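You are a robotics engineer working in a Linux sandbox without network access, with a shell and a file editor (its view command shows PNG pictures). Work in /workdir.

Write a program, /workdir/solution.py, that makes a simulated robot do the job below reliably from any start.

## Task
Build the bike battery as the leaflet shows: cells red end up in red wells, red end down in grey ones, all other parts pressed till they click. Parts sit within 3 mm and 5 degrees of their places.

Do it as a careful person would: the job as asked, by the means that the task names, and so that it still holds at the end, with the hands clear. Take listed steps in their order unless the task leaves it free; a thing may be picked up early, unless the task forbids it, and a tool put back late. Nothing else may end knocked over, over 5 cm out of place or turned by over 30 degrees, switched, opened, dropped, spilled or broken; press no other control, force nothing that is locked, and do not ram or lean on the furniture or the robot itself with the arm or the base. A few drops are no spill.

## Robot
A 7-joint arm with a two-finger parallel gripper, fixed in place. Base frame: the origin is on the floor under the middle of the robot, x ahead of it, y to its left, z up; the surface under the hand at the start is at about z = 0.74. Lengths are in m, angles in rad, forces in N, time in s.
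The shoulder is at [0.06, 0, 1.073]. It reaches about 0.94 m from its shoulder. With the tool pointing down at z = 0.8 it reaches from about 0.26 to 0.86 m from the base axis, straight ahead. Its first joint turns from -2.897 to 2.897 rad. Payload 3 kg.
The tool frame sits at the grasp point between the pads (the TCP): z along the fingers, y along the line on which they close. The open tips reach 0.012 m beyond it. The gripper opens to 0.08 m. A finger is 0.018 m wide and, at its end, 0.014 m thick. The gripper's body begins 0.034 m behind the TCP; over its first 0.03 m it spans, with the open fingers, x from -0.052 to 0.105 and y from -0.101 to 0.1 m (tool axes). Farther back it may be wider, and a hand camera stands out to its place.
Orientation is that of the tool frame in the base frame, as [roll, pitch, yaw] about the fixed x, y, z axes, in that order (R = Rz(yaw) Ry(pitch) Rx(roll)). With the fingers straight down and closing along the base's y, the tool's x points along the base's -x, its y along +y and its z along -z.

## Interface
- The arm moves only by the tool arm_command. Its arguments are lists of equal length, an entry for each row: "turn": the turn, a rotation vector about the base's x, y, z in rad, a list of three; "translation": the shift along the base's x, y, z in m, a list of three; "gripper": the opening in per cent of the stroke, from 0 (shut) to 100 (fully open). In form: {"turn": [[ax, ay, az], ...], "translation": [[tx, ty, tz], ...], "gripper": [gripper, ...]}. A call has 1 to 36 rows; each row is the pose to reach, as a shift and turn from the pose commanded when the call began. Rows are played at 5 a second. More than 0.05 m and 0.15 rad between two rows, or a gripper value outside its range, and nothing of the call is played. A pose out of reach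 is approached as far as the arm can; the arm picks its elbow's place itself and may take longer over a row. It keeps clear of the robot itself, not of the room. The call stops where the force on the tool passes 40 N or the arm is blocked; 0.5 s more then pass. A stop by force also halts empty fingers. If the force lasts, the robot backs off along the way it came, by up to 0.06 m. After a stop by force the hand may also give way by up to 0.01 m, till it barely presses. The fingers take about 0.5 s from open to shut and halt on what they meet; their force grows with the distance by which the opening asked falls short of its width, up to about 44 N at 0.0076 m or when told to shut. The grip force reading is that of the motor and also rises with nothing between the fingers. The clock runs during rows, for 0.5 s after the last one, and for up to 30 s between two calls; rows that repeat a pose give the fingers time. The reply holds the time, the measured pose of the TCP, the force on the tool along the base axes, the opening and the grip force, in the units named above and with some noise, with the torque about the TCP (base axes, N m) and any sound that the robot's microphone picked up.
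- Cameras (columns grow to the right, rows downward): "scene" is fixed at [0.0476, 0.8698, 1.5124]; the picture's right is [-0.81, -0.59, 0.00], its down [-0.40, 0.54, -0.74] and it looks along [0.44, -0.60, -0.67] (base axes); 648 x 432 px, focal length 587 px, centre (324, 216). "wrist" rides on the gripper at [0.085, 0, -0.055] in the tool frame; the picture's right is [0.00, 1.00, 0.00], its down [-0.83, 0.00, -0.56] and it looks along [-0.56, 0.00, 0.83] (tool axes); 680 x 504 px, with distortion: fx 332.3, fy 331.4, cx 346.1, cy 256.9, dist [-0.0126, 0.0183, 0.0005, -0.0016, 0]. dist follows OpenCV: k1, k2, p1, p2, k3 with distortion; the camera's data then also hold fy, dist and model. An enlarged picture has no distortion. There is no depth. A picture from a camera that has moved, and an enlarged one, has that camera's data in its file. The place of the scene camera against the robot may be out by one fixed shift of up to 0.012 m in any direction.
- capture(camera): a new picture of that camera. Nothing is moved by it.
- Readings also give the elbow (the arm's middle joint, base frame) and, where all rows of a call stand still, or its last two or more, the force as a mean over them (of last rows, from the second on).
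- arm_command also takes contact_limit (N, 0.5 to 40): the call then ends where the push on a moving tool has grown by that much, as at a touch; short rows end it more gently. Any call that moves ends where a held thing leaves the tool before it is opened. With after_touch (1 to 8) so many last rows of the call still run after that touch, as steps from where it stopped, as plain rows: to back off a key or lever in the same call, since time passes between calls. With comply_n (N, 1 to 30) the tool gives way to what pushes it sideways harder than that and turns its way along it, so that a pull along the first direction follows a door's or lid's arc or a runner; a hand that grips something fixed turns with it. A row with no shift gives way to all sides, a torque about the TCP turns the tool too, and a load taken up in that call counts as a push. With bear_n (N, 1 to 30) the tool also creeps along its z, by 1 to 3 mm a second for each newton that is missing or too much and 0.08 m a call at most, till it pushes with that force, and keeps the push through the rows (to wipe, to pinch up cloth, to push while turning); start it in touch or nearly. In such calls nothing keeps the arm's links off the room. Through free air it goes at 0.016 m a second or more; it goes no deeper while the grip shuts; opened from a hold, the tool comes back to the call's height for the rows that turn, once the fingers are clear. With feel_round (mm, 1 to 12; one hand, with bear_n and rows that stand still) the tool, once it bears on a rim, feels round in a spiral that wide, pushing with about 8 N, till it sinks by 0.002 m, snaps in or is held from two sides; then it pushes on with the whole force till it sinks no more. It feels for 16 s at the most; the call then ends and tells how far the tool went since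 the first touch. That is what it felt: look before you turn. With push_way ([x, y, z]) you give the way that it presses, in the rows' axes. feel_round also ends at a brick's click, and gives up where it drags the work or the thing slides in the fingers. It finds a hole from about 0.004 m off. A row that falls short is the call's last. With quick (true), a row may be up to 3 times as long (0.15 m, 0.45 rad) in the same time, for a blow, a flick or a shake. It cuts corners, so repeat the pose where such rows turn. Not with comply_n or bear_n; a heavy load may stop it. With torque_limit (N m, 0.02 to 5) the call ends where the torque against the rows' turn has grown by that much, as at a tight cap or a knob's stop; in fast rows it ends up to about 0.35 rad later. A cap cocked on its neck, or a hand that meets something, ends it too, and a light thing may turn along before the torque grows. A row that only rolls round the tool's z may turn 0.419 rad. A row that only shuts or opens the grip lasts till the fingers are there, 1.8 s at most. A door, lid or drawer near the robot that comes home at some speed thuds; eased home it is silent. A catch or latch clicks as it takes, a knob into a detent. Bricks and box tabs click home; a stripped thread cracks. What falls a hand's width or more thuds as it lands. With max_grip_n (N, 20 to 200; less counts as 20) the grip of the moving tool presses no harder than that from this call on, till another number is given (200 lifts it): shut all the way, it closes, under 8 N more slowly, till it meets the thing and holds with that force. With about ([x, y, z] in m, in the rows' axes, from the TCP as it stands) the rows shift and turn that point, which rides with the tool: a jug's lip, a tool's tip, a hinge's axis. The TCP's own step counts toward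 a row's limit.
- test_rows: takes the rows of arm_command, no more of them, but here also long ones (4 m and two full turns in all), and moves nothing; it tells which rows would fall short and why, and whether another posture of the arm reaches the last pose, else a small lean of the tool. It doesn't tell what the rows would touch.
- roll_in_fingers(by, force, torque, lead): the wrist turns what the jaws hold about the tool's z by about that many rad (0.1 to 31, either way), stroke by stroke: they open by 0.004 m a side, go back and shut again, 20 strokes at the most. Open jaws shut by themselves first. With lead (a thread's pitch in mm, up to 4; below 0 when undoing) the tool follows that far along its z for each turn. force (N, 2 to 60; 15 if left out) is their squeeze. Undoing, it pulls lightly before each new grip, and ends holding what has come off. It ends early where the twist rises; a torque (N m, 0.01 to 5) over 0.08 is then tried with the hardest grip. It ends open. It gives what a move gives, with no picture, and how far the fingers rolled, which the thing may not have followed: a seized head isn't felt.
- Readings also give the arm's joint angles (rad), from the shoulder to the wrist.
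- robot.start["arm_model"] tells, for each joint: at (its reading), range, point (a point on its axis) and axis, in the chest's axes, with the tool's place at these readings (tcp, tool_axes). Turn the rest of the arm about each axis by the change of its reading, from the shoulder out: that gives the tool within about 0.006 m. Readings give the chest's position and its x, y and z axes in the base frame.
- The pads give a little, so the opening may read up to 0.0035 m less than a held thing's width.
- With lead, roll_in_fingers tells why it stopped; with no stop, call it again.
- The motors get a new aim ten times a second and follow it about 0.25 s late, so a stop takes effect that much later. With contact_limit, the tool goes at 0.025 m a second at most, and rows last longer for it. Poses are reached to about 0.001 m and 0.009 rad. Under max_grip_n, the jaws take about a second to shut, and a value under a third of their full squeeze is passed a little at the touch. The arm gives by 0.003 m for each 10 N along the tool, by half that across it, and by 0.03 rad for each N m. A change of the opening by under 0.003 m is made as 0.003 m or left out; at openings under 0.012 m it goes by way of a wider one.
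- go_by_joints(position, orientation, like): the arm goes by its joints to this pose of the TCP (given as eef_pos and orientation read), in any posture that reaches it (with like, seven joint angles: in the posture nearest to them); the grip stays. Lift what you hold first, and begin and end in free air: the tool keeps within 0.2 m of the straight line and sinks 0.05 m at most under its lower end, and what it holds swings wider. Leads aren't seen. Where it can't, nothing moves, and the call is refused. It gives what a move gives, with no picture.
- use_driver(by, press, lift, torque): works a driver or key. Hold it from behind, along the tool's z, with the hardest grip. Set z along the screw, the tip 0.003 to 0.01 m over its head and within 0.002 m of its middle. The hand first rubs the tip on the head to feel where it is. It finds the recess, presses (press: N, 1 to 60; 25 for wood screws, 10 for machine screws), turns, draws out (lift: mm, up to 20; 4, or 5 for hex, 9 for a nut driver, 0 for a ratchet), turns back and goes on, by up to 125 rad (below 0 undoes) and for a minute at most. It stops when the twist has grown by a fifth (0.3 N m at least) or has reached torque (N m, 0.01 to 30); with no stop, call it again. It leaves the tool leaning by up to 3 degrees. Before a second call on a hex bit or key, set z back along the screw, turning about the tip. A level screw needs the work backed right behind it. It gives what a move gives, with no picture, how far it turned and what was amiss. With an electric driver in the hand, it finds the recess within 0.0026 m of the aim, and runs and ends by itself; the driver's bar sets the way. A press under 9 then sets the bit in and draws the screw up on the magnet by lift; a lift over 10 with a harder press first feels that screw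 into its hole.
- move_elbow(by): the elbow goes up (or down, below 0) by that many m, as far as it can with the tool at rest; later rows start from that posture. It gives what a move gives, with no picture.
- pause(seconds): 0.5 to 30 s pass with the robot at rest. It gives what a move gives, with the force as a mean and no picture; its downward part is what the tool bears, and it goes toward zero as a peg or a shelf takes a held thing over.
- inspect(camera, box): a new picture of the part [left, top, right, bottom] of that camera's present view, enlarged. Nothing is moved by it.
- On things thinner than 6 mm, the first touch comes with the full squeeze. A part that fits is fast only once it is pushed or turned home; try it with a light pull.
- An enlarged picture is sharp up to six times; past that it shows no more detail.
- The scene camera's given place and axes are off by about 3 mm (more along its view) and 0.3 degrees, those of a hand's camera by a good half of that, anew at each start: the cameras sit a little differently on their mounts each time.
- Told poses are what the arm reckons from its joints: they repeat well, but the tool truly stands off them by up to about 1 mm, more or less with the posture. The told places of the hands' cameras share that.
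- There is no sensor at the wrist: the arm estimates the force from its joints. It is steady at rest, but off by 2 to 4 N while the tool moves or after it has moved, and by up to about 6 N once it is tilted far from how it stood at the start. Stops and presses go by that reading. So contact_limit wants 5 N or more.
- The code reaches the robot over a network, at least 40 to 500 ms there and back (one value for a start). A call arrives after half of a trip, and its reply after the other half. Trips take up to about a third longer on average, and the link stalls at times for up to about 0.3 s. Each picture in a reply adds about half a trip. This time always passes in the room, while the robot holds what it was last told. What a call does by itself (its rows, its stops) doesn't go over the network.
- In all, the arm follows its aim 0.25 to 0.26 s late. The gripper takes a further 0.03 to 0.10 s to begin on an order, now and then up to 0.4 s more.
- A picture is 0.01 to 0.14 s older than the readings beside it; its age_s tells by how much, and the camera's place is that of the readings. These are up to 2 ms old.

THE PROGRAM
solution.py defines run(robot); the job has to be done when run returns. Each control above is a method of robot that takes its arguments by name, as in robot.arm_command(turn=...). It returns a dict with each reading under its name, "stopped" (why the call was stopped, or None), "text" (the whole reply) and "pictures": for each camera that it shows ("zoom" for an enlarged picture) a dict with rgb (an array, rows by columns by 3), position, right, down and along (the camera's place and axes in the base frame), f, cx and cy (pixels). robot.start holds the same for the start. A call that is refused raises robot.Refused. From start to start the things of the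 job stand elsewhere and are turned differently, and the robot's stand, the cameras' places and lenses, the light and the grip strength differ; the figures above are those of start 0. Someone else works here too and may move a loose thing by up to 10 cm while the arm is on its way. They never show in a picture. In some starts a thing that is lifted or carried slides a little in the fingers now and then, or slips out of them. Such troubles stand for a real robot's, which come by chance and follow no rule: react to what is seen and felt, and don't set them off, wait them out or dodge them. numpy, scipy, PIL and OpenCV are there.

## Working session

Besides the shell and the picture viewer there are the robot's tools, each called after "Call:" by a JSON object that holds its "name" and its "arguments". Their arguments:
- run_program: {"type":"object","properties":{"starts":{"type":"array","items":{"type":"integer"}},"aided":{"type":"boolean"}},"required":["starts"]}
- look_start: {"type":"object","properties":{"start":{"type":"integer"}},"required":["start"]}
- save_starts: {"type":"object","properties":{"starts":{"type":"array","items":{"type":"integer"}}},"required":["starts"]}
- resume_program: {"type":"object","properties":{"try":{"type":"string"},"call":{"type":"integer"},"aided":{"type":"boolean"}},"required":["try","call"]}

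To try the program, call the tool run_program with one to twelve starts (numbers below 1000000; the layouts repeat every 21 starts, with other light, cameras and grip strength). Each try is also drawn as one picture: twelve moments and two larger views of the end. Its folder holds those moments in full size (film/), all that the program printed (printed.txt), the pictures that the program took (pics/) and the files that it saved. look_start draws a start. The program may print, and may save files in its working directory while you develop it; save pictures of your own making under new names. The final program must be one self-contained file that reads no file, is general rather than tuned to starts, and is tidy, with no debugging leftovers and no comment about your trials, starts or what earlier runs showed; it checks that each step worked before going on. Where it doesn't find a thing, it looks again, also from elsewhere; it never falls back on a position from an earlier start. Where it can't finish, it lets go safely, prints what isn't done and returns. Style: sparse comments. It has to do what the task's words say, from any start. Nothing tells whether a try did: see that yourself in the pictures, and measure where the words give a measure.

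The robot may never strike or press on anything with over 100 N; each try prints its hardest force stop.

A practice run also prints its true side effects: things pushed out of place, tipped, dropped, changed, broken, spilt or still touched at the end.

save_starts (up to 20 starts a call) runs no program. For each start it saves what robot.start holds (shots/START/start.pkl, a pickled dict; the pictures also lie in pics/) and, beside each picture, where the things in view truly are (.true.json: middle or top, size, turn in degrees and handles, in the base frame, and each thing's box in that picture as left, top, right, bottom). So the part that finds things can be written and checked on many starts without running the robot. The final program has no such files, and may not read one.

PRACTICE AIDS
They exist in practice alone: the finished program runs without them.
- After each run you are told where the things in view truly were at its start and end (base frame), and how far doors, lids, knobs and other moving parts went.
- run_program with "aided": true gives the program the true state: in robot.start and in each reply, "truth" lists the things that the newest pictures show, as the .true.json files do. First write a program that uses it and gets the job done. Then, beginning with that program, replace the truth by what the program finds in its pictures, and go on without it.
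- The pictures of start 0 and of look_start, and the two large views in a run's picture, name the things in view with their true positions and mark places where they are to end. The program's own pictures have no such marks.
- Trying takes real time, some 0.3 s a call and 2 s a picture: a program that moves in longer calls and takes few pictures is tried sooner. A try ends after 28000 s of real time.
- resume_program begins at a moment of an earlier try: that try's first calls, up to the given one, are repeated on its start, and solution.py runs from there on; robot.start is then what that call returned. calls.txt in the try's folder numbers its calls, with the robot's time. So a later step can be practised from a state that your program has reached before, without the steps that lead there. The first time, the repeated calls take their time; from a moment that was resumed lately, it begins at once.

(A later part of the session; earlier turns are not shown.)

```bash
cd /workdir && cat src/05_arm.py src/06_world.py
```

```text
# ---------------------------------------------------------------- moving and looking

class Arm:
    """The robot's controls, in terms of poses."""

    def __init__(self, robot):
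        self.robot = robot
        self.kin = Kinematics(robot.start)
        self.correction = np.eye(4)
        self.skews, self.learning = [], True
        self.clicks = 0
        self.gains = None
        self.lens = View(robot.start["pictures"]["wrist"])
        self.read(robot.start)
        self.aim = self.T
        self.opening = STROKE

    def read(self, reply):
        self.reply = reply
        self.T = pose(Rotation.from_euler("xyz", reply["orientation"]).as_matrix(), reply["eef_pos"])
        self.q = np.array(reply["joint angles"])
        self.width = reply["gripper_width"]
        self.force = np.array(reply.get("mean force", reply["wrist_force"]))
        self.stopped = reply["stopped"]
        self.clicks += any(sound in reply["text"].partition("heard:")[2] for sound in ("snap", "click"))

    def rows(self, poses):
        return dict(translation=[(T[:3, 3] - self.aim[:3, 3]).tolist() for T in poses],
                    turn=[turn_of(T @ inv(self.aim)).tolist() for T in poses],
                    gripper=[float(np.clip(100 * self.opening / STROKE, 0, 100))] * len(poses))

    def play(self, poses, loaded=False, **options):
        """Runs through the poses. False if the arm was stopped or fell short."""
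        while poses:
            count = 1
            while count < min(36, len(poses)) and apart(self.aim, poses[count])[1] < 2.6:
                count += 1
            chunk, poses = poses[:count], poses[count:]
            self.read(self.robot.arm_command(**self.rows(chunk), **options))
            off, turned = apart(self.T, chunk[-1])
            if self.stopped or not loaded and (off > 3 * MM or turned > 2 * DEG):
                self.aim = self.T
                return False
            self.aim = chunk[-1]
        return True

    def straight(self, T, step=0.03, hold=0, **options):
        far, turned = apart(self.aim, T)
        count = int(max(1, np.ceil(far / step), np.ceil(turned / 0.12)))
        return self.play([between(self.aim, T, (i + 1) / count) for i in range(count)] + [T] * hold, **options)

    def settle(self, T):
        """Takes out what the arm falls short of a pose by."""
        for _ in range(2):
            far, turned = apart(self.T, T)
            if far < 0.4 * MM and turned < 0.3 * DEG:
                break
            self.aim = self.T
            self.play([between(self.T, T, 0.7)])
        self.aim = self.T

    def along(self, path, step=0.04):
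        """Follows a densely sampled path, easing in and out."""
        cost = np.cumsum([0] + [max(far / step, turned / 0.13) for far, turned in map(apart, path, path[1:])])
        count = int(np.ceil(cost[-1])) + 2
        pace = np.minimum(np.minimum(np.arange(count), np.arange(count)[::-1]) + 1, 2)
        marks = np.interp(np.cumsum(pace) / pace.sum() * cost[-1], cost, np.arange(len(path)))
        first = np.minimum(marks.astype(int), len(path) - 2)
        return self.play([between(path[i], path[i + 1], m - i) for i, m in zip(first, marks)])

    def by_joints(self, T, q):
        try:
            self.read(self.robot.go_by_joints(position=T[:3, 3].tolist(), like=q.tolist(),
                                              orientation=Rotation.from_matrix(T[:3, :3]).as_euler("xyz").tolist()))
        except self.robot.Refused:
            return False
        far, turned = apart(self.T, T)
        there = far < 3 * MM and turned < 2 * DEG
        self.aim = T if there else self.T
        return there and not self.stopped

    def set_opening(self, opening, rows=2):
        self.opening = opening
        return self.play([self.aim] * rows, loaded=True)

    def view(self, picture):
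        """The camera's given pose differs from the tool's reading by a fixed skew, which is taken out."""
        if self.gains is None:
            self.gains = balance(picture["rgb"])
        view = View(picture, self.gains)
        if self.learning:
            seat = self.T @ MOUNT
            self.skews.append(np.r_[seat[:3, 3] - view.given[:3, 3], turn_of(seat @ inv(view.given))])
        view.width = self.width
        return self.corrected(view)

    def corrected(self, view):
        view.told = nudged(view.given, np.mean(self.skews, 0))
        view.T, view.hand = view.told @ self.correction, view.told @ inv(MOUNT)
        view.hidden = [(finger_solids(view.width), view.hand)]
        return view

    def capture(self):
        return self.view(self.robot.capture(camera="wrist")["pictures"]["wrist"])

    def camera(self, T):
        """The view that the wrist camera would have with the tool at T, without its picture."""
        view = copy.copy(self.lens)
        view.T = T @ MOUNT @ self.correction
        view.hidden = [(finger_solids(self.width), T)]
        return view

    def zoom(self, points, border=0.015):
        """An enlarged picture of the given points and a border round them."""
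        camera = self.camera(self.T)
        pixels = camera.project(points)
        low, high = pixels.min(0), pixels.max(0)
        room = high - low + 2 * border * camera.f[0] / max(camera.depth(points).mean(), 0.05)
        half = np.clip((room / camera.size).max(), 0.2, 1) * camera.size / 2
        middle = np.clip((low + high) / 2, half, camera.size - half)
        box = np.clip(np.r_[middle - half, middle + half].round(), 0, np.tile(camera.size, 2))
        return self.view(self.robot.inspect(camera="wrist", box=[int(b) for b in box])["pictures"]["zoom"])


class Room:
    """What stands on the table, and ways for the arm between it."""

    def __init__(self, arm):
        self.arm, self.kin = arm, arm.kin
        self.table = 0.74
        self.things = []
        self.walls = []
        self.held = None
        self.in_hand = np.eye(4)

    def set_top(self, corners):
        """Takes the table's outline, and spreads points over it."""
        self.edges = ConvexHull(corners[:, :2]).equations
        low, high = corners.min(0), corners.max(0)
        grid = np.array(list(itertools.product(np.arange(low[0], high[0], 0.025), np.arange(low[1], high[1], 0.025), [self.table])))
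        self.surface = grid[(self.inland(grid) > 0.02) & (np.linalg.norm(grid - self.kin.shoulder, axis=1) < 0.85)]

    def inland(self, points):
        """How far points lie from the table's edge."""
        return -(points[..., :2] @ self.edges[:, :2].T + self.edges[:, 2]).max(-1)

    def obstacles(self, but=()):
        return Boxes.join([t.boxes() for t in self.things if t is not self.held and t not in but] + self.walls)

    def gaps(self, boxes, poses, obstacles, table=True):
        """The free room round the boxes at each of the poses."""
        placed = boxes.at(poses)
        gaps = placed.gaps(obstacles)
        if table:
            gaps = np.minimum(gaps, placed.lowest() - placed.margin - self.table)
        return gaps.reshape(-1, len(boxes.middle)).min(1)

    def arm_gaps(self, q, obstacles, fingers):
        forearm, wrist, tool = self.kin.frames(q)
        gaps = np.minimum(self.gaps(FOREARM, forearm, obstacles), self.gaps(WRIST, wrist, obstacles))
        return gaps if fingers is None else np.minimum(gaps, self.gaps(Boxes.join([PALM, fingers]), tool, obstacles))

    def load(self):
        """The fingers and what they hold."""
        arm = self.arm
        if self.held is None:
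            return finger_boxes(min(arm.width, arm.opening), max(arm.width, arm.opening))
        return Boxes.join([finger_boxes(arm.width), self.held.kind.boxes.at(self.in_hand)])

    def raised(self, q, up, back):
        T = self.kin.frames(q)[2, 0]
        inward = unit((self.kin.shoulder - T[:3, 3]) * (1, 1, 0))
        return q if up == back == 0 else self.kin.solve(shift(up * Z + back * inward) @ T, q)

    def headroom(self, tool):
        """How far the hand and its load are above the height of any loose thing."""
        tops = [t.boxes().highest().max() for t in self.things if t.kind in GRIPS and not t.placed and t is not self.held]
        return Boxes.join([PALM, self.load()]).at(tool).lowest().min() - max(tops + [self.table + 0.06]) - 0.018

    def route(self, goal):
        """Postures to pass on the way to a goal posture: the lowest way that keeps well clear of everything."""
        start, obstacles, load = self.arm.q, self.obstacles(), self.load()
        heights = [self.headroom(T) for T in self.kin.frames([start, goal])[2]]
        ends = np.clip(self.arm_gaps([start, goal], obstacles, load), -1, 0.025) - 0.002
        best, best_gap = None, -1
        for level, back in ((0, 0), (0.025, 0), (0.05, 0), (0.05, 0.04), (0.1, 0), (0.1, 0.06), (0.18, 0.06), (0.1, 0.14), (0.25, 0.14)):
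            stops = [self.raised(q, max(0, level - z), back) for q, z in zip((start, goal), heights)]
            if stops[0] is None or stops[1] is None:
                continue
            stops = [start] + stops + [goal]
            path = self.through(stops, 0.04)
            places = self.kin.frames(path)[2, :, :3, 3]
            wanted = np.min([np.full(len(path), 0.023)]
                            + [e + 0.15 * np.linalg.norm(places - places[k], axis=1) for e, k in zip(ends, (0, -1))], 0)
            gap = min((self.arm_gaps(path, obstacles, load) - wanted).min(),
                      self.headroom(self.kin.frames(self.through(stops[1:3], 0.08))[2]) + 0.008)
            if gap >= 0:
                return stops
            if gap > best_gap:
                best, best_gap = stops, gap
        return best if best_gap > -0.012 else None

    @staticmethod
    def through(stops, step):
        legs = [np.linspace(a, b, int(np.abs(b - a).max() / step) + 2)[1:] for a, b in zip(stops, stops[1:])]
        return np.vstack([stops[0]] + legs)

    def travel(self, T, q=None):
        arm = self.arm
        q = self.kin.solve(T) if q is None else q
        for attempt in range(3):
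            stops = None if q is None else self.route(q)
            if stops is None:
                raise Trouble("no clear way to a pose")
            path = list(self.kin.frames(self.through(stops, 0.02))[2])
            path[0] = arm.aim
            if attempt == 0:
                there = arm.along(path)
            else:
                there = all(arm.by_joints(self.kin.frames(s)[2, 0], s) for s in stops[1:])
            if arm.stopped:
                raise Trouble(f"the arm was stopped on its way ({arm.stopped})")
            if there:
                swing = np.abs(arm.q - q)[3:].max()
                if swing < 0.25 or arm.by_joints(T, q):
                    return
        raise Trouble("the arm did not reach a pose")

    def viewpoint(self, eye, target, down):
        """A tool pose and posture from which the camera looks from near the eye at the target."""
        obstacles, load = self.obstacles(), self.load()
        inward = unit((self.kin.shoulder - eye) * (1, 1, 0))
        for back in np.arange(0, 0.4, 0.04):
            found = []
            for roll in np.arange(-180, 180, 15) * DEG:
                at = eye + back * inward * (1 if np.hypot(*eye[:2]) > 0.45 else -1)
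                T = frame(down, target - at, at) @ turn(Z * roll) @ inv(MOUNT)
                q = self.kin.solve(T)
                if q is not None and T[2, 2] < -0.4 and self.arm_gaps(q, obstacles, load)[0] > 0.025:
                    found.append((self.kin.strain(q) + 0.5 * roll ** 2, T, q))
            found = [f for f in found if f[0] < 2]
            if found:
                return min(found, key=lambda f: f[0])[1:]
        raise Trouble("no place to look from")
```

```bash
cd /workdir && cat src/07_find.py src/08_plan.py
```

```text
# ---------------------------------------------------------------- finding things

FLAT = (0.02, 0.02, 0, 0, 0, 0.3)
LOOSE = (0.02, 0.02, 0.01, 0.2, 0.2, 0.3)
HEIGHTS = np.array([0, 4, 8, 12, 18, 24, 31, 38, 45, 52, 59, 66, 72, 78, 84, 90]) * MM


class Hull:
    """A grid over the table that tells how well each place shows a colour in the views that see it."""
    STEP = 3 * MM

    def __init__(self, views, origin, low, high, least=2):
        self.views, self.origin = views, origin @ shift(low)
        self.shape = (np.ceil((np.array(high) - low) / self.STEP).astype(int) + 1)[::-1]
        self.least = least
        self.look_past(())
        self.top = cv2.erode(self.table(), np.ones((7, 7), np.uint8))

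    def look_past(self, others):
        self.seen = [self.spread(view, view.free(others)) for view in self.views]
        count = np.sum(self.seen, 0, dtype=np.float32)
        self.share = np.where(count >= self.least, 1 / (255 * np.maximum(count, 1)), 0).astype(np.float32)
        self.volumes = {}

    def spread(self, view, image):
        P = view.K @ (inv(view.T) @ self.origin)[:3] * (self.STEP, self.STEP, self.STEP, 1)
        layers = np.array([cv2.warpPerspective(image, np.c_[P[:, :2], P[:, 2] * k + P[:, 3]], self.shape[:0:-1].tolist(),
                                               flags=cv2.INTER_LINEAR | cv2.WARP_INVERSE_MAP) for k in range(self.shape[0])])
        return layers * (np.add.outer(P[2, 1] * np.arange(self.shape[1]), P[2, 0] * np.arange(self.shape[2])) + P[2, 3] > 0.05)

    def of(self, colour):
        if colour not in self.volumes:
            total = np.zeros(self.shape, np.uint16)
            for view, seen in zip(self.views, self.seen):
                total += self.spread(view, view.score(colour)) * seen
            self.volumes[colour] = total * self.share
        return self.volumes[colour]

    def mean(self, colour, places, points):
        """The mean score of the points, set down at each of the places (x, y in grid steps)."""
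        steps = np.round(points / self.STEP).astype(int)
        steps = steps[steps[:, 2] < self.shape[0]]
        x, y = (np.clip(places[:, k, None] + steps[:, k], 0, self.shape[2 - k] - 1) for k in (0, 1))
        return self.of(colour)[np.maximum(steps[:, 2], 0), y, x].mean(1)

    def table(self):
        """The table top as a mask, with all that stands on it."""
        bare = cv2.morphologyEx((self.of("table")[0] > 0.6).astype(np.uint8), cv2.MORPH_OPEN, np.ones((9, 9), np.uint8))
        outlines = cv2.findContours(bare, cv2.RETR_EXTERNAL, cv2.CHAIN_APPROX_SIMPLE)[0]
        large = [o for o in outlines if cv2.contourArea(o) * self.STEP ** 2 > 0.02]
        return cv2.fillConvexPoly(0 * bare, cv2.convexHull(np.vstack(large)), 1) if large else 0 * bare + 1

    def places(self, kind, corners, supports):
        """Grid places that show a thing's colour at the height of its corners, and have something near to bear it."""
        stride = int(round(kind.grain / self.STEP))
        bottom = corners[:, 2].min()
        low, high = (int(max(z, 0) / self.STEP + 0.5) for z in (bottom, corners[:, 2].max()))
        shown = cv2.dilate(self.of(kind.colour)[low:high + 1].max(0), np.ones((2 * stride + 1,) * 2, np.uint8)) * self.top
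        places = np.argwhere(shown[::stride, ::stride] > 0.45)[:, ::-1] * stride
        if bottom < 0.013:
            return places
        below = apply(self.origin, np.c_[places * self.STEP, np.full(len(places), bottom - 0.004)])
        return places[supports.some(supports.highest() > self.origin[2, 3] + bottom - 0.004).distance(below).min(1, initial=1) < kind.radius]

    def search(self, kind, limit, supports):
        """Likely poses of a kind of thing, the best first, with their scores."""
        found = [np.zeros((0, 6))]
        for (number, rest), height in itertools.product(enumerate(kind.rests), HEIGHTS if kind.radius < 0.05 else [0]):
            eyes = apply(inv(rest), np.array([Z + 0.7 * heading(a * DEG) for a in (45, 135, 225, 315)]))
            marks = {colour: apply(rest, points[np.any([kind.showing(colour, eye) for eye in eyes], 0)]) + height * Z
                     for colour, points in kind.marks.items() if colour not in PLAIN}
            marks = {colour: points for colour, points in marks.items() if len(points)}
            corners = apply(rest, kind.points) + height * Z
            places = self.places(kind, corners, supports)
            if not len(places) or max(m[:, 2].mean() for m in marks.values()) > 0.1 > kind.radius:
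                continue
            inner, outer = rim(corners, kind.grain)
            count = 1 if kind.round and abs(rest[2, 2]) > 0.99 else int(2 * np.pi * kind.radius / (1.6 * kind.grain)) + 1
            for yaw in np.arange(count) * 2 * np.pi / count:
                R = turn(Z * yaw)
                score = 0.4 * self.mean(kind.colour, places, apply(R, inner)) - 0.6 * self.mean(kind.colour, places, apply(R, outer))
                at, score = places[score > 0], score[score > 0] - 0.03 * (height > 0) - 0.05 * (number >= len(kind.stable))
                for colour, points in marks.items():
                    score += (0.6 if colour == kind.colour else 0.4) * self.mean(colour, at, apply(R, points))
                found.append(np.c_[score, at, np.tile([height, yaw, number], (len(at), 1))][score > limit])
        found = np.vstack(found)
        found = found[np.argsort(-found[:, 0])]
        while len(found):
            score, x, y, height, yaw, number = found[0]
            yield score, self.origin @ shift(x * self.STEP, y * self.STEP, height) @ turn(Z * yaw) @ kind.rests[int(number)]
            close = np.linalg.norm((found[:, 1:4] - (x, y, height)) * (self.STEP, self.STEP, 0.6), axis=1) < 0.45 * kind.radius
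            found = found[~(close & (found[:, 5] == number) & (np.cos(found[:, 4] - yaw) > 0.5))]


def rim(corners, grain):
    """Points just inside and just outside a thing's outline as seen from above."""
    ring = corners[cv2.convexHull((corners[:, :2] / MM).astype(np.float32), returnPoints=False)[:, 0]]
    ring[:, 2] = [corners[np.linalg.norm(corners[:, :2] - p[:2], axis=1) < MM, 2].mean() for p in ring]
    ring = np.vstack([ring, ring[0]])
    ends = np.r_[0, np.cumsum(np.linalg.norm(np.diff(ring[:, :2], axis=0), axis=1))]
    at = (np.arange(28) + 0.5) / 28 * ends[-1]
    points = np.stack([np.interp(at, ends, c) for c in ring.T], 1)
    side = np.diff(ring, axis=0)[np.searchsorted(ends, at) - 1]
    out = np.c_[side[:, 1], -side[:, 0], 0 * at] / np.linalg.norm(side[:, :2], axis=1)[:, None]
    return points - out * grain * 0.8, points + out * grain * 1.6


def likeness(views, kind, T, others=()):
    """How well the views show a thing's colours where it is taken to be; nan if none of them sees it."""
    scores = []
    for view in views:
        for colour, marks in kind.marks.items():
            points = apply(T, marks)
            pixels = view.project(points)
            seen = view.inside(pixels, 1) & ~covered(view, points, others) & kind.showing(colour, apply(inv(T), view.T[:3, 3]))
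            if not seen.any():
                continue
            shown = view.at(pixels[seen])
            if colour == "metal":
                ring = apply(T, kind.middle) + 1.4 * kind.radius * np.array([heading(a) for a in np.arange(0, 6.2, 0.2)])
                ground = np.median(view.at(view.project(ring)), 0)
                contrast = np.abs(shown - ground).max(1) + np.abs(np.ptp(shown - ground, axis=1))
                scores += list(ramp(contrast / ground.max(), 0.1, 0.3))
            else:
                scores += list(colour_score(shown, colour))
    return np.mean(scores) if len(scores) >= 8 else np.nan


def shapes(things, near, but=None):
    """The things round a place that may hide it."""
    return [(t.kind.solids, t.T) for t in things if t is not but and np.linalg.norm(t.middle() - near) < t.kind.radius + 0.15]


def judged(views, thing, others):
    """A thing fitted to the views, with how well it agrees with them."""
    kind = thing.kind
    reaches = np.geomspace(2 * kind.grain, 2 * MM, 5)
    T, share = fit(views, kind.solids, thing.T, FLAT, reaches, others)
    found = [(share if thing.level else 0.75 * share, T)]
    if kind not in FURNITURE:
        T, share = fit(views, kind.solids, T, LOOSE, reaches[[1, 2, 3, 4, 4]], others)
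        found.append((0.8 * share, T))
    return max(((share * np.nan_to_num(likeness(views, kind, T, others)), T) for share, T in found), key=lambda r: r[0])


def variants(kind, T):
    """Poses that are easily taken for this one: the body in the same place but facing another way, or a little aside."""
    if kind not in (COVER, FUSE, BOARD):
        return []
    body = 18 * MM * Z if kind is BOARD else kind.solids[0].middle
    rest = kind.rests[int(kind is not FUSE and abs(T[2, 2]) < 0.7)]
    yaw = np.arctan2(-T[0, 1], T[1, 1]) if abs(T[2, 1]) < 0.7 else np.arctan2(-T[0, 0], T[1, 0])
    turned = [pose((turn(Z * (yaw + a * DEG)) @ rest)[:3, :3]) for a in (0, 90, 180, 270)]
    aside = [shift(0.02 * heading(yaw + a * DEG)) @ T for a in (0, 90, 180, 270) if kind is COVER]
    return [shift(apply(T, body)) @ R @ shift(-body) for R in turned] + aside


def levelled(thing, table, things):
    """Sets a thing square on what it stands on, if it is nearly so."""
    thing.level = thing.kind in FURNITURE
    if thing.level:
        return thing
    up = thing.T[2, :3]
    axis = thing.T[:3, np.abs(up).argmax()] * np.sign(up[np.abs(up).argmax()])
    if thing.kind.round and abs(up[2]) < 0.5:
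        axis = unit(Z - thing.T[:3, 2] * up[2])
    middle = thing.middle()
    T = shift(middle) @ turn(np.cross(axis, Z)) @ shift(-middle) @ thing.T
    floors = [(table, 5 * MM)]
    for other in things:
        boxes = other.boxes()
        under = boxes.some(boxes.distance(middle[None] * (1, 1, 0) + table * Z)[0] < MM)
        if len(under.middle) and other.kind in (CASE, TRAY, STAND):
            floors = [(under.highest().max(), 3 * MM)]
            if abs(up[2]) > 0.9 and (thing.kind, other.kind) in SOCKETS:
                floors.insert(0, (table + SOCKETS[thing.kind, other.kind] * MM, 8 * MM))
    bottom = apply(T, thing.kind.points)[:, 2].min()
    floor = next((z for z, play in floors if abs(bottom - z) < play), None)
    thing.level = floor is not None and axis[2] > np.cos(8 * DEG)
    if thing.level:
        thing.T = shift(0, 0, floor - bottom) @ T
    return thing


def locate(hull, kind, count, known):
    """Up to so many things of a kind, apart from the known things."""
    def settled(T):
        return levelled(Thing(kind, T), hull.origin[2, 3], known)

    def best_of(poses):
        return max((judged(hull.views, settled(T), others) for T in poses), key=lambda r: r[0], default=(0, None))

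    guesses = list(itertools.islice(hull.search(kind, 0.3, Boxes.join(t.boxes() for t in known if t.kind is not LEAFLET)), 60 * count + 40))
    for stand in (t for t in known if kind is BOARD and t.kind is STAND):
        seats = [stand.T @ shift(x * MM, 0, 8 * MM) for x in (-31.5, 31.5)]
        guesses.insert(0, (np.inf, max(seats, key=lambda T: np.nan_to_num(likeness(hull.views, kind, T)))))
    found = []
    for _ in range(count + 4):
        things = known + [thing for _, thing in found]
        obstacles = Boxes.join(t.boxes() for t in things if (kind, t.kind) not in SOCKETS)
        guesses = [g for g in guesses if kind.boxes.at(g[1]).gaps(obstacles).min() > -0.004 - kind.grain]
        if not guesses or sum(merit > 0.5 for merit, _ in found) >= count:
            break
        top, middle = guesses[0][0], apply(guesses[0][1], kind.middle)
        near = [np.linalg.norm(apply(T, kind.middle) - middle) < 0.5 * kind.radius for _, T in guesses]
        rivals = [T for (score, T), n in zip(guesses, near) if n and score >= top - 0.16][:8]
        guesses = [g for g, n in zip(guesses, near) if not n]
        others = shapes(things, middle)
        merit, T = best_of(rivals)
        for _ in range(2):
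            better = best_of(variants(kind, T))
            if better[0] < merit + 0.02:
                break
            merit, T = better
        if merit > 0.2 and all(np.linalg.norm(apply(T, kind.middle) - t.middle()) > 0.009 for _, t in found):
            found.append((merit, settled(T)))
        LOG.append((kind.name, top, len(rivals), merit, T))
    return [thing for _, thing in sorted(found, key=lambda f: -f[0])[:count]]


LOG = []


def find_case(view, table):
    """The case, by the chequer of its red wells."""
    centre = view.on_level([view.c], table)[0]
    hull = Hull([view], shift(centre), (-0.5, -0.5, 0.033), (0.5, 0.5, 0.033), 1)
    red = cv2.blur(hull.of("red")[0], (7, 7))
    best = []
    for yaw in np.arange(0, 360, 6) * DEG:
        R = turn(Z * yaw)
        at = [np.roll(red, -np.round(apply(R, np.array([x, y, 0]) * MM)[:2] / hull.STEP).astype(int), (1, 0)) for x, y, _ in WELLS]
        reds = np.array([a for a, w in zip(at, WELLS) if w[2]])
        score = reds.min(0) + reds.mean(0) - 2 * np.mean([a for a, w in zip(at, WELLS) if not w[2]], 0)
        j, i = np.unravel_index(score.argmax(), score.shape)
        best.append((score[j, i], hull.origin @ shift(i * hull.STEP, j * hull.STEP, -0.033) @ R))
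    score, T = max(best, key=lambda b: b[0])
    if score < 0.4:
        return None
    T, share = fit([view], CASE.solids, T, (0.02, 0.02, 0, 0, 0, 0.2), np.array([7, 5, 3, 3, 2]) * MM)
    return T if share > 0.35 else None


def calibrate(views, T):
    """Fits the camera's seat on the hand and the case's pose together."""
    correction, total = np.eye(4), np.zeros(12)
    slack = np.array([0.02, 0.02, 0.02, 0, 0, 0.1] + [0.003] * 3 + [0.005] * 3)
    share = 0
    for solids, reach in [(CASE.solids, r * MM) for r in (7, 5, 4, 3)] + [(RIMS, r * MM) for r in (3, 2.5, 2, 2)]:
        seen = [(v, m) for v in views for m in [measure(v, solids, T, (), reach)] if m]

        def misses(x):
            moved, seat = nudged(T, x[:6]), nudged(correction, x[6:])
            return np.concatenate([((v.project(apply(moved, m[0]), v.told @ seat) * m[1]).sum(1) - m[2]) * m[4] for v, m in seen])

        weights = np.concatenate([m[3] for _, m in seen])
        x, left = solve(misses, weights, slack, total, reach / 3)
        T, correction, total = nudged(T, x[:6]), nudged(correction, x[6:]), total + x
        for view in views:
            view.T = view.told @ correction
        share = np.mean((weights > 0.2) & (np.abs(left) < 0.8 * MM))
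    return T, correction, share


# ---------------------------------------------------------------- planning grips

class Grip:
    """The tool's pose in a thing's axes. `fits` tells whether the thing can be put in its place with it."""

    def __init__(self, T, width, cost=0.0, fits=True):
        self.T, self.width, self.cost, self.fits = T, width, cost, fits


def grips_at(point, back, close, lean, width, cost, fits=True, aside=0.0):
    """Both ways round of a grip whose hand leans from `back` about the closing line; the point is in mm."""
< truncated lines 276-291 >
...False)]


def make_grips():
    leans = np.arange(-90, 91, 15)
    slight = leans[np.abs(leans) <= 45]
    cell = [g for end in (Z, -Z) for lean in (0, 10, 20, 30, 38, 45, 60, 75, 90) for depth, aside in ((7, 0), (14, 0), (12, 6.5), (22, 6.5), (32, 6.5))
            if lean >= 45 or not aside
            for g in grips_at(end * (32.5 - depth), end, Y, lean, 18, lean / 60 + aside / 20 + abs(depth - 12) / 50, True, aside)]
    cell += [g for lean in (-30, -15, 0, 15, 30) for g in grips_at(X * 6.5, X, Z, lean, 65, 2, False)]
    bridge = [g for lean in slight for close, width, cost in ((Y, 12, 0), (X, 18, 0.6))
              for g in grips_at(Z * (11.4 + tip_reach(lean)), Z, close, lean, width, cost + abs(lean) / 30, True,
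                                5 * abs(np.sin(lean * DEG)))]
    bridge += rough_grips(Z * 5, ((X, 24.4), (Y, 62.4))) + rough_grips(Z * 11.5, ((Z, 23.1),))
    board = [g for lean in slight for height in (48, 54) for g in grips_at(Z * height, Z, Y, lean, 50, abs(lean) / 30 + height / 30)]
    board += [g for lean in (45, 60, 75) for s in (1, -1) for g in grips_at(Z * 45, Z, Y, s * lean, 50, 4, True, 10.4)]
    board += [g for lean in slight for g in grips_at(Z * 48, Z, X, lean, 10, 3 + abs(lean) / 30)]
    fuse = [g for lean in leans for g in grips_at(Z * 15, Z, Y, lean, 29.2, abs(lean) / 90)]
    fuse += [g for lean in (45, 50, 55, 60, 67, 75, 90) for s in (1, -1) for height in (16, 20.5)
             for g in grips_at(Z * height, Z, Y, s * lean, 29.2, lean / 90 + height / 10 - 1, True, 10.8)]
    fuse += rough_grips(Z * 10.5, ((X, 9), (Y, 29.2))) + rough_grips(Z * 4.25, ((Z, 33.5),))
    cap = [g for lean in np.r_[0:30:7.5, 30:61:15] for extra in (4, 6.5)
           for g in grips_at(Z * (extra + tip_reach(lean)), Z, Y, lean, 19.9, lean / 40 + extra / 10, True, 4 * np.sin(lean * DEG))]
    cap += rough_grips(Z * 8.8, ((Y, 19.9), (Z, 17.6)))
    cover = [g for lean in (-15, 0, 15) for g in grips_at(Z * (91.3 + tip_reach(lean)), Z, X, lean, 11.5, abs(lean) / 15)]
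    cover += [g for lean in leans for aside in (0, 4, 7)
              for g in grips_at(Z * (91.3 + tip_reach(lean)), Z, Y, lean, 70, 1 + aside / 10, False, aside)]
    cover += [g for end in (-1, 1) for lean in (-55, -45, -30, 30, 45, 55) for aside in (-8, 0, 8)
              for g in grips_at(np.array([0, end * 82, 4]), -Z, Y, lean, 3, 2, False, aside)]
    found = {CELL: cell, BRIDGE: bridge, BOARD: board, FUSE: fuse, CAP: cap, COVER: cover}
    body = {COVER: Boxes.spanning((-36, -33, -83, 83, 0, 90), (33, 36, -83, 83, 0, 90), (-36, 36, -83, 83, 87, 90))}
    return {kind: [g for g in grips if PALM.at(g.T).gaps(kind.boxes).min() > 0
                   and (kind not in body or finger_boxes(g.width, g.width + 0.016).at(g.T).gaps(body[kind]).min() > 0)]
            for kind, grips in found.items()}


GRIPS = make_grips()
DRAGS = [g for along in (-45, 0, 45) for angle in np.arange(0, 360, 30) * DEG for lean in (0, 20, 40)
         for close in [np.array([0, np.cos(angle), np.sin(angle)])] for up in (X, -X)
         for g in grips_at(up * (37 + tip_reach(lean)) + Y * along + Z * 45, up, close, lean, 34, lean / 40 + abs(along) / 30, False)]
PRESSES = {kind: [g for lean, aside in ((0, 0), (15, -4), (-15, -4), (30, -0.5), (-30, -0.5))
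                  for g in grips_at(Z * (kind.points[:, 2].max() / MM + tip_reach(lean)), Z, Y, lean, 0, abs(lean) / 15, True, aside)]
           for kind in GRIPS}
ASKEW = {BRIDGE: (12, 24), FUSE: (12,)}
SIDES = ((0.008, 0.0), (0.005, 0.1), (0.003, 0.4), (0.0017, 1.0))
BACK = 0.045
HOP = 3


def twins(kind, T):
    """The poses in which a thing looks the same as in T."""
    if kind.round:
        if abs(T[2, 2]) < 0.97:
            T = frame(np.cross(Z, T[:3, 2]), T[:3, 2], T[:3, 3])
        return np.array([T @ turn(Z * a * DEG) for a in range(0, 360, 15)])
    return np.array([T, T @ turn(Z * np.pi)])


def costs(holds):
    return np.array([h.cost for h in holds])


def tightness(gaps, ample):
    return np.where(gaps > 0, ramp(gaps, ample, 0) ** 2, np.inf)


class Hold:
    """A grip on a thing at a pose, with the arm's posture and the opening that there is room for."""

    def __init__(self, cost, grip=None, T=None, q=None, opening=None):
        self.cost, self.grip, self.T, self.q, self.opening = cost, grip, T, q, opening
        self.home = False

    @property
    def tool(self):
        return self.T @ self.grip.T


class Planner:
    def __init__(self, room):
        self.room, self.kin = room, room.kin
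        self.failed = []

    def holds(self, poses, grips, but=(), lift=0.05, sides=SIDES):
        """For each grip the best hold on a thing that is at one of the poses."""
        room, best = self.room, [Hold(np.inf)] * len(grips)
        obstacles = room.obstacles(but)
        obstacles = obstacles.some(obstacles.distance(poses[:, :3, 3]).min(0) < 0.45)
        tools = (poses[:, None] @ np.array([g.T for g in grips])).reshape(-1, 4, 4)
        width = np.tile([g.width for g in grips], len(poses))
        cost = np.where(tools[:, 2, 2] < 0.05, 0.6 * (1 + tools[:, 2, 2]), np.inf)
        opening = np.zeros(len(tools))
        cost[np.isfinite(cost)] += tightness(room.gaps(PALM, tools[np.isfinite(cost)], obstacles), 0.012)
        for w in np.unique(width):
            left = np.flatnonzero(np.isfinite(cost) & (width == w))
            left = left[room.gaps(finger_boxes(w), tools[left], Boxes.spanning()) > 0]
            extra = np.full(len(tools), np.inf)
            for side, price in sides:
                wide = min(w + 2 * side, STROKE)
                left = left[extra[left] > price]
                gaps = [room.gaps(finger_boxes(w, wide), tools[left] @ shift(0, 0, -k), obstacles, False) for k in (0, 0.02)]
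                offer = price + tightness(np.min(gaps, 0), 0.003)
                better = offer < extra[left]
                extra[left[better]], opening[left[better]] = offer[better], wide
            cost[width == w] += extra[width == w]
        left = np.flatnonzero(np.isfinite(cost))
        q = np.full((len(tools), 7), np.nan)
        q[left] = self.kin.solve_all(tools[left])
        left = left[np.isfinite(q[left, 0])]
        cost[left] += self.kin.strain(q[left]) + tightness(room.arm_gaps(q[left], obstacles, None), 0.02)
        left = left[np.isfinite(cost[left])]
        for moved in (tools[left] @ shift(0, 0, -BACK), shift(0, 0, lift / 2) @ tools[left], shift(0, 0, lift) @ tools[left]):
            cost[left] += np.where(room.gaps(PALM, moved, obstacles) > 0, 0, np.inf)
        for k in sorted(left, key=lambda k: cost[k]):
            number = k % len(grips)
            if cost[k] < best[number].cost:
                total = cost[k] + self.access(tools[k], q[k], lift)
                if total < best[number].cost:
                    best[number] = Hold(total, grips[number], poses[k // len(grips)], q[k], opening[k])
        return best

    def access(self, tool, q, lift):
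        """The cost of coming to a pose from behind and from above; it grows where that has failed more than once."""
        ways = [[shift(0, 0, up) @ T for up in (0, 0.04, 0.08)] for T in (tool @ shift(0, 0, -BACK), shift(0, 0, lift) @ tool)]
        failures = sum(far < 0.015 and turned < 20 * DEG for far, turned in (apart(tool, T) for T in self.failed))
        return max((np.inf, 3, 1, 0)[self.kin.follows(q, way)] for way in ways) + 2 * max(failures - 1, 0)

    def picks(self, thing, but=()):
        """Holds on a thing where it is. A small thing may be taken askew: the fingers turn it as they close."""
        kind, grips = thing.kind, GRIPS[thing.kind]
        best = self.holds(twins(kind, thing.T), grips, [thing, *but])
        for angle in ASKEW.get(kind, ()) if thing.level else ():
            turned = [shift(thing.middle()) @ turn(Z * a * DEG) @ shift(-thing.middle()) @ thing.T for a in (angle, -angle)]
            others = self.holds(np.vstack([twins(kind, T) for T in turned]), grips, [thing, *but], sides=SIDES[:1])
            for hold in (h for h in others if h.grip):
                hold.cost += 1 + angle / 12 if hold.grip.width < 0.04 else np.inf
            best = [min(pair, key=lambda h: h.cost) for pair in zip(best, others)]
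        return best

    def homes(self, thing, place, grips, but=()):
        holds = self.holds(twins(thing.kind, place.T), grips, [thing, *but], place.lift)
        for hold in holds:
            hold.home = True
        return [h if g.fits else Hold(np.inf) for h, g in zip(holds, grips)]

    def spots(self, thing, rest, count):
        """Poses on free parts of the table in easy reach; the flat fuse may also lie on the empty tray."""
        room, kind = self.room, thing.kind
        poses = np.array([shift(p) for p in room.surface]) @ rest
        footprint = kind.boxes.at(poses)
        free = footprint.gaps(room.obstacles([thing]), 0.11).reshape(len(poses), -1).min(1)
        inside = room.inland(room.surface[:, None] + apply(rest, kind.points[::7]) * (1, 1, 0)).min(1)
        reach = np.linalg.norm((room.surface - self.kin.shoulder)[:, :2], axis=1)
        merit = (free + 2 * np.minimum(inside, 0.05) - 0.6 * np.maximum(np.abs(reach - 0.55) - 0.09, 0)
                 - 0.03 * np.linalg.norm(room.surface - thing.middle(), axis=1))
        merit[(free < 0.012) | (inside < 0.015)] = -np.inf
        found = []
        while len(found) < count and np.isfinite(merit.max()):
            found.append(poses[merit.argmax()])
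            merit[np.linalg.norm(room.surface - room.surface[merit.argmax()], axis=1) < 0.15] = -np.inf
        if kind is FUSE:
            found += [shift(apply(t.T, np.array([0, y, 0.024]))) @ rest for t in room.things if t.kind is TRAY for y in (-0.07, 0.07)]
        return found

    def rests(self, thing, grips):
        """The holds at each of the ways in which the thing can be laid down."""
        kind = thing.kind
        return [self.holds(twins(kind, T), grips, [thing]) for rest in kind.stable
                for yaw in ([0] if kind.round and abs(rest[2, 2]) > 0.99 else range(0, 360, 30))
                for T in self.spots(thing, turn(Z * yaw * DEG) @ rest, 2)]

    def move(self, thing, place, held=None, park=False):
        """The next move towards a place: its cost, a hold on the thing where it is and one where it goes."""
        grips = GRIPS[thing.kind] + ([held] if held else [])
        price = np.array([g.cost for g in grips])
        here = [Hold(0 if g is held else np.inf) for g in grips] if held else self.picks(thing)
        best = np.inf, None, None
        if not np.isfinite(costs(here).min()):
            return best
        there = self.homes(thing, place, grips)
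        home = costs(there) + price
        if not park:
            k = (costs(here) + home).argmin()
            best = costs(here)[k] + home[k], here[k], there[k]
        rests = self.rests(thing, grips) if best[0] > 2 * HOP and (park or np.isfinite(home.min())) else []
        if rests:
            stop = np.array([costs(r) for r in rests])
            left = np.minimum((stop + home).min(1), 20 if park else np.inf)
            for _ in range(2):
                left = np.minimum(left, (stop + price + (stop + left[:, None]).min(0)).min(1) + HOP)
            total = costs(here) + price + stop + left[:, None] + HOP
            r, k = np.unravel_index(total.argmin(), total.shape)
            if total[r, k] < best[0]:
                best = total[r, k], here[k], rests[r][k]
        return best

    def aside(self, thing, grip):
        """A hold that sets a held thing down anywhere: on one of its faces if that can be done, else as it is held."""
        holds = [r[0] for r in self.rests(thing, [grip])]
        if not np.isfinite(costs(holds).min(initial=np.inf)):
            R = pose((self.room.arm.T @ inv(grip.T))[:3, :3])
            fingers = finger_boxes(grip.width).at(R @ grip.T).lowest().min() - apply(R, thing.kind.points)[:, 2].min()
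            holds = [self.holds(T[None], [grip], [thing])[0] for yaw in range(0, 360, 45)
                     for T in self.spots(thing, thing.kind.resting(turn(Z * yaw * DEG) @ R, max(0, 0.002 - fingers)), 3)]
        return min(holds + [Hold(np.inf)], key=lambda h: h.cost)

    def lying_in(self, place):
        """The loose things that lie in a place or in the way down to it."""
        shaft = place.kind.boxes.at([shift(0, 0, k * place.lift) @ place.T for k in (0, 0.5, 1)])
        return [t for t in self.room.things if t.kind in GRIPS and not t.placed and t.boxes().gaps(shaft).min() < 0.5 * MM]

    def blockers(self, thing, place):
        """The fewest loose things that must go before a thing can be taken and put in its place."""
        def possible(gone):
            return np.isfinite(costs(self.picks(thing, gone)).min() + costs(self.homes(thing, place, GRIPS[thing.kind], gone)).min())

        def distance(other):
            return other.boxes().distance(np.array([thing.middle(), place.T[:3, 3]])).min()

        gone = sorted((t for t in self.room.things if t.kind in GRIPS and not t.placed and t is not thing and distance(t) < 0.3),
                      key=distance, reverse=True)
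        if not possible(gone):
            return []
        for other in list(gone):
            if possible([t for t in gone if t is not other]):
                gone.remove(other)
        return gone

    def drag(self, thing):
        """Holds at both ends of a short slide over the table that brings the lying cover to where it can be taken."""
        room, middle = self.room, thing.middle()
        grips = [g for g in DRAGS if (thing.T @ g.T)[2, 2] < 0]
        here = self.holds(thing.T[None], grips, [thing], sides=SIDES[-1:])
        obstacles = room.obstacles([thing])
        least = min(thing.boxes().gaps(obstacles).min(), 0.006) - 0.001
        slides = [(far + 0.05 * abs(angle), shift(middle + far * heading(way)) @ turn(Z * angle) @ shift(-middle) @ thing.T)
                  for far in (0.02, 0.04, 0.07, 0.1, 0.14) for way in np.arange(0, 360, 30) * DEG
                  for angle in np.array([0, -20, 20, -40, 40]) * DEG]
        best = np.inf, None, None
        for length, T in sorted(slides, key=lambda s: s[0]):
            path = [between(thing.T, T, k) for k in np.linspace(0.2, 1, 5)]
            if 30 * length > best[0] or thing.kind.boxes.at(path).gaps(obstacles).min() < least:
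                continue
            ease = np.sort(costs(self.holds(T[None], GRIPS[thing.kind], [thing])) + [g.cost for g in GRIPS[thing.kind]])[1]
            if 30 * length + ease < best[0] and room.inland(apply(T, thing.kind.points)).min() > 0.01:
                there = self.holds(T[None], grips, [thing], sides=SIDES[-1:])
                total = costs(here) + costs(there) + [g.cost for g in grips] + 30 * length + ease
                if total.min() < best[0]:
                    best = total.min(), here[total.argmin()], there[total.argmin()]
        return best
```

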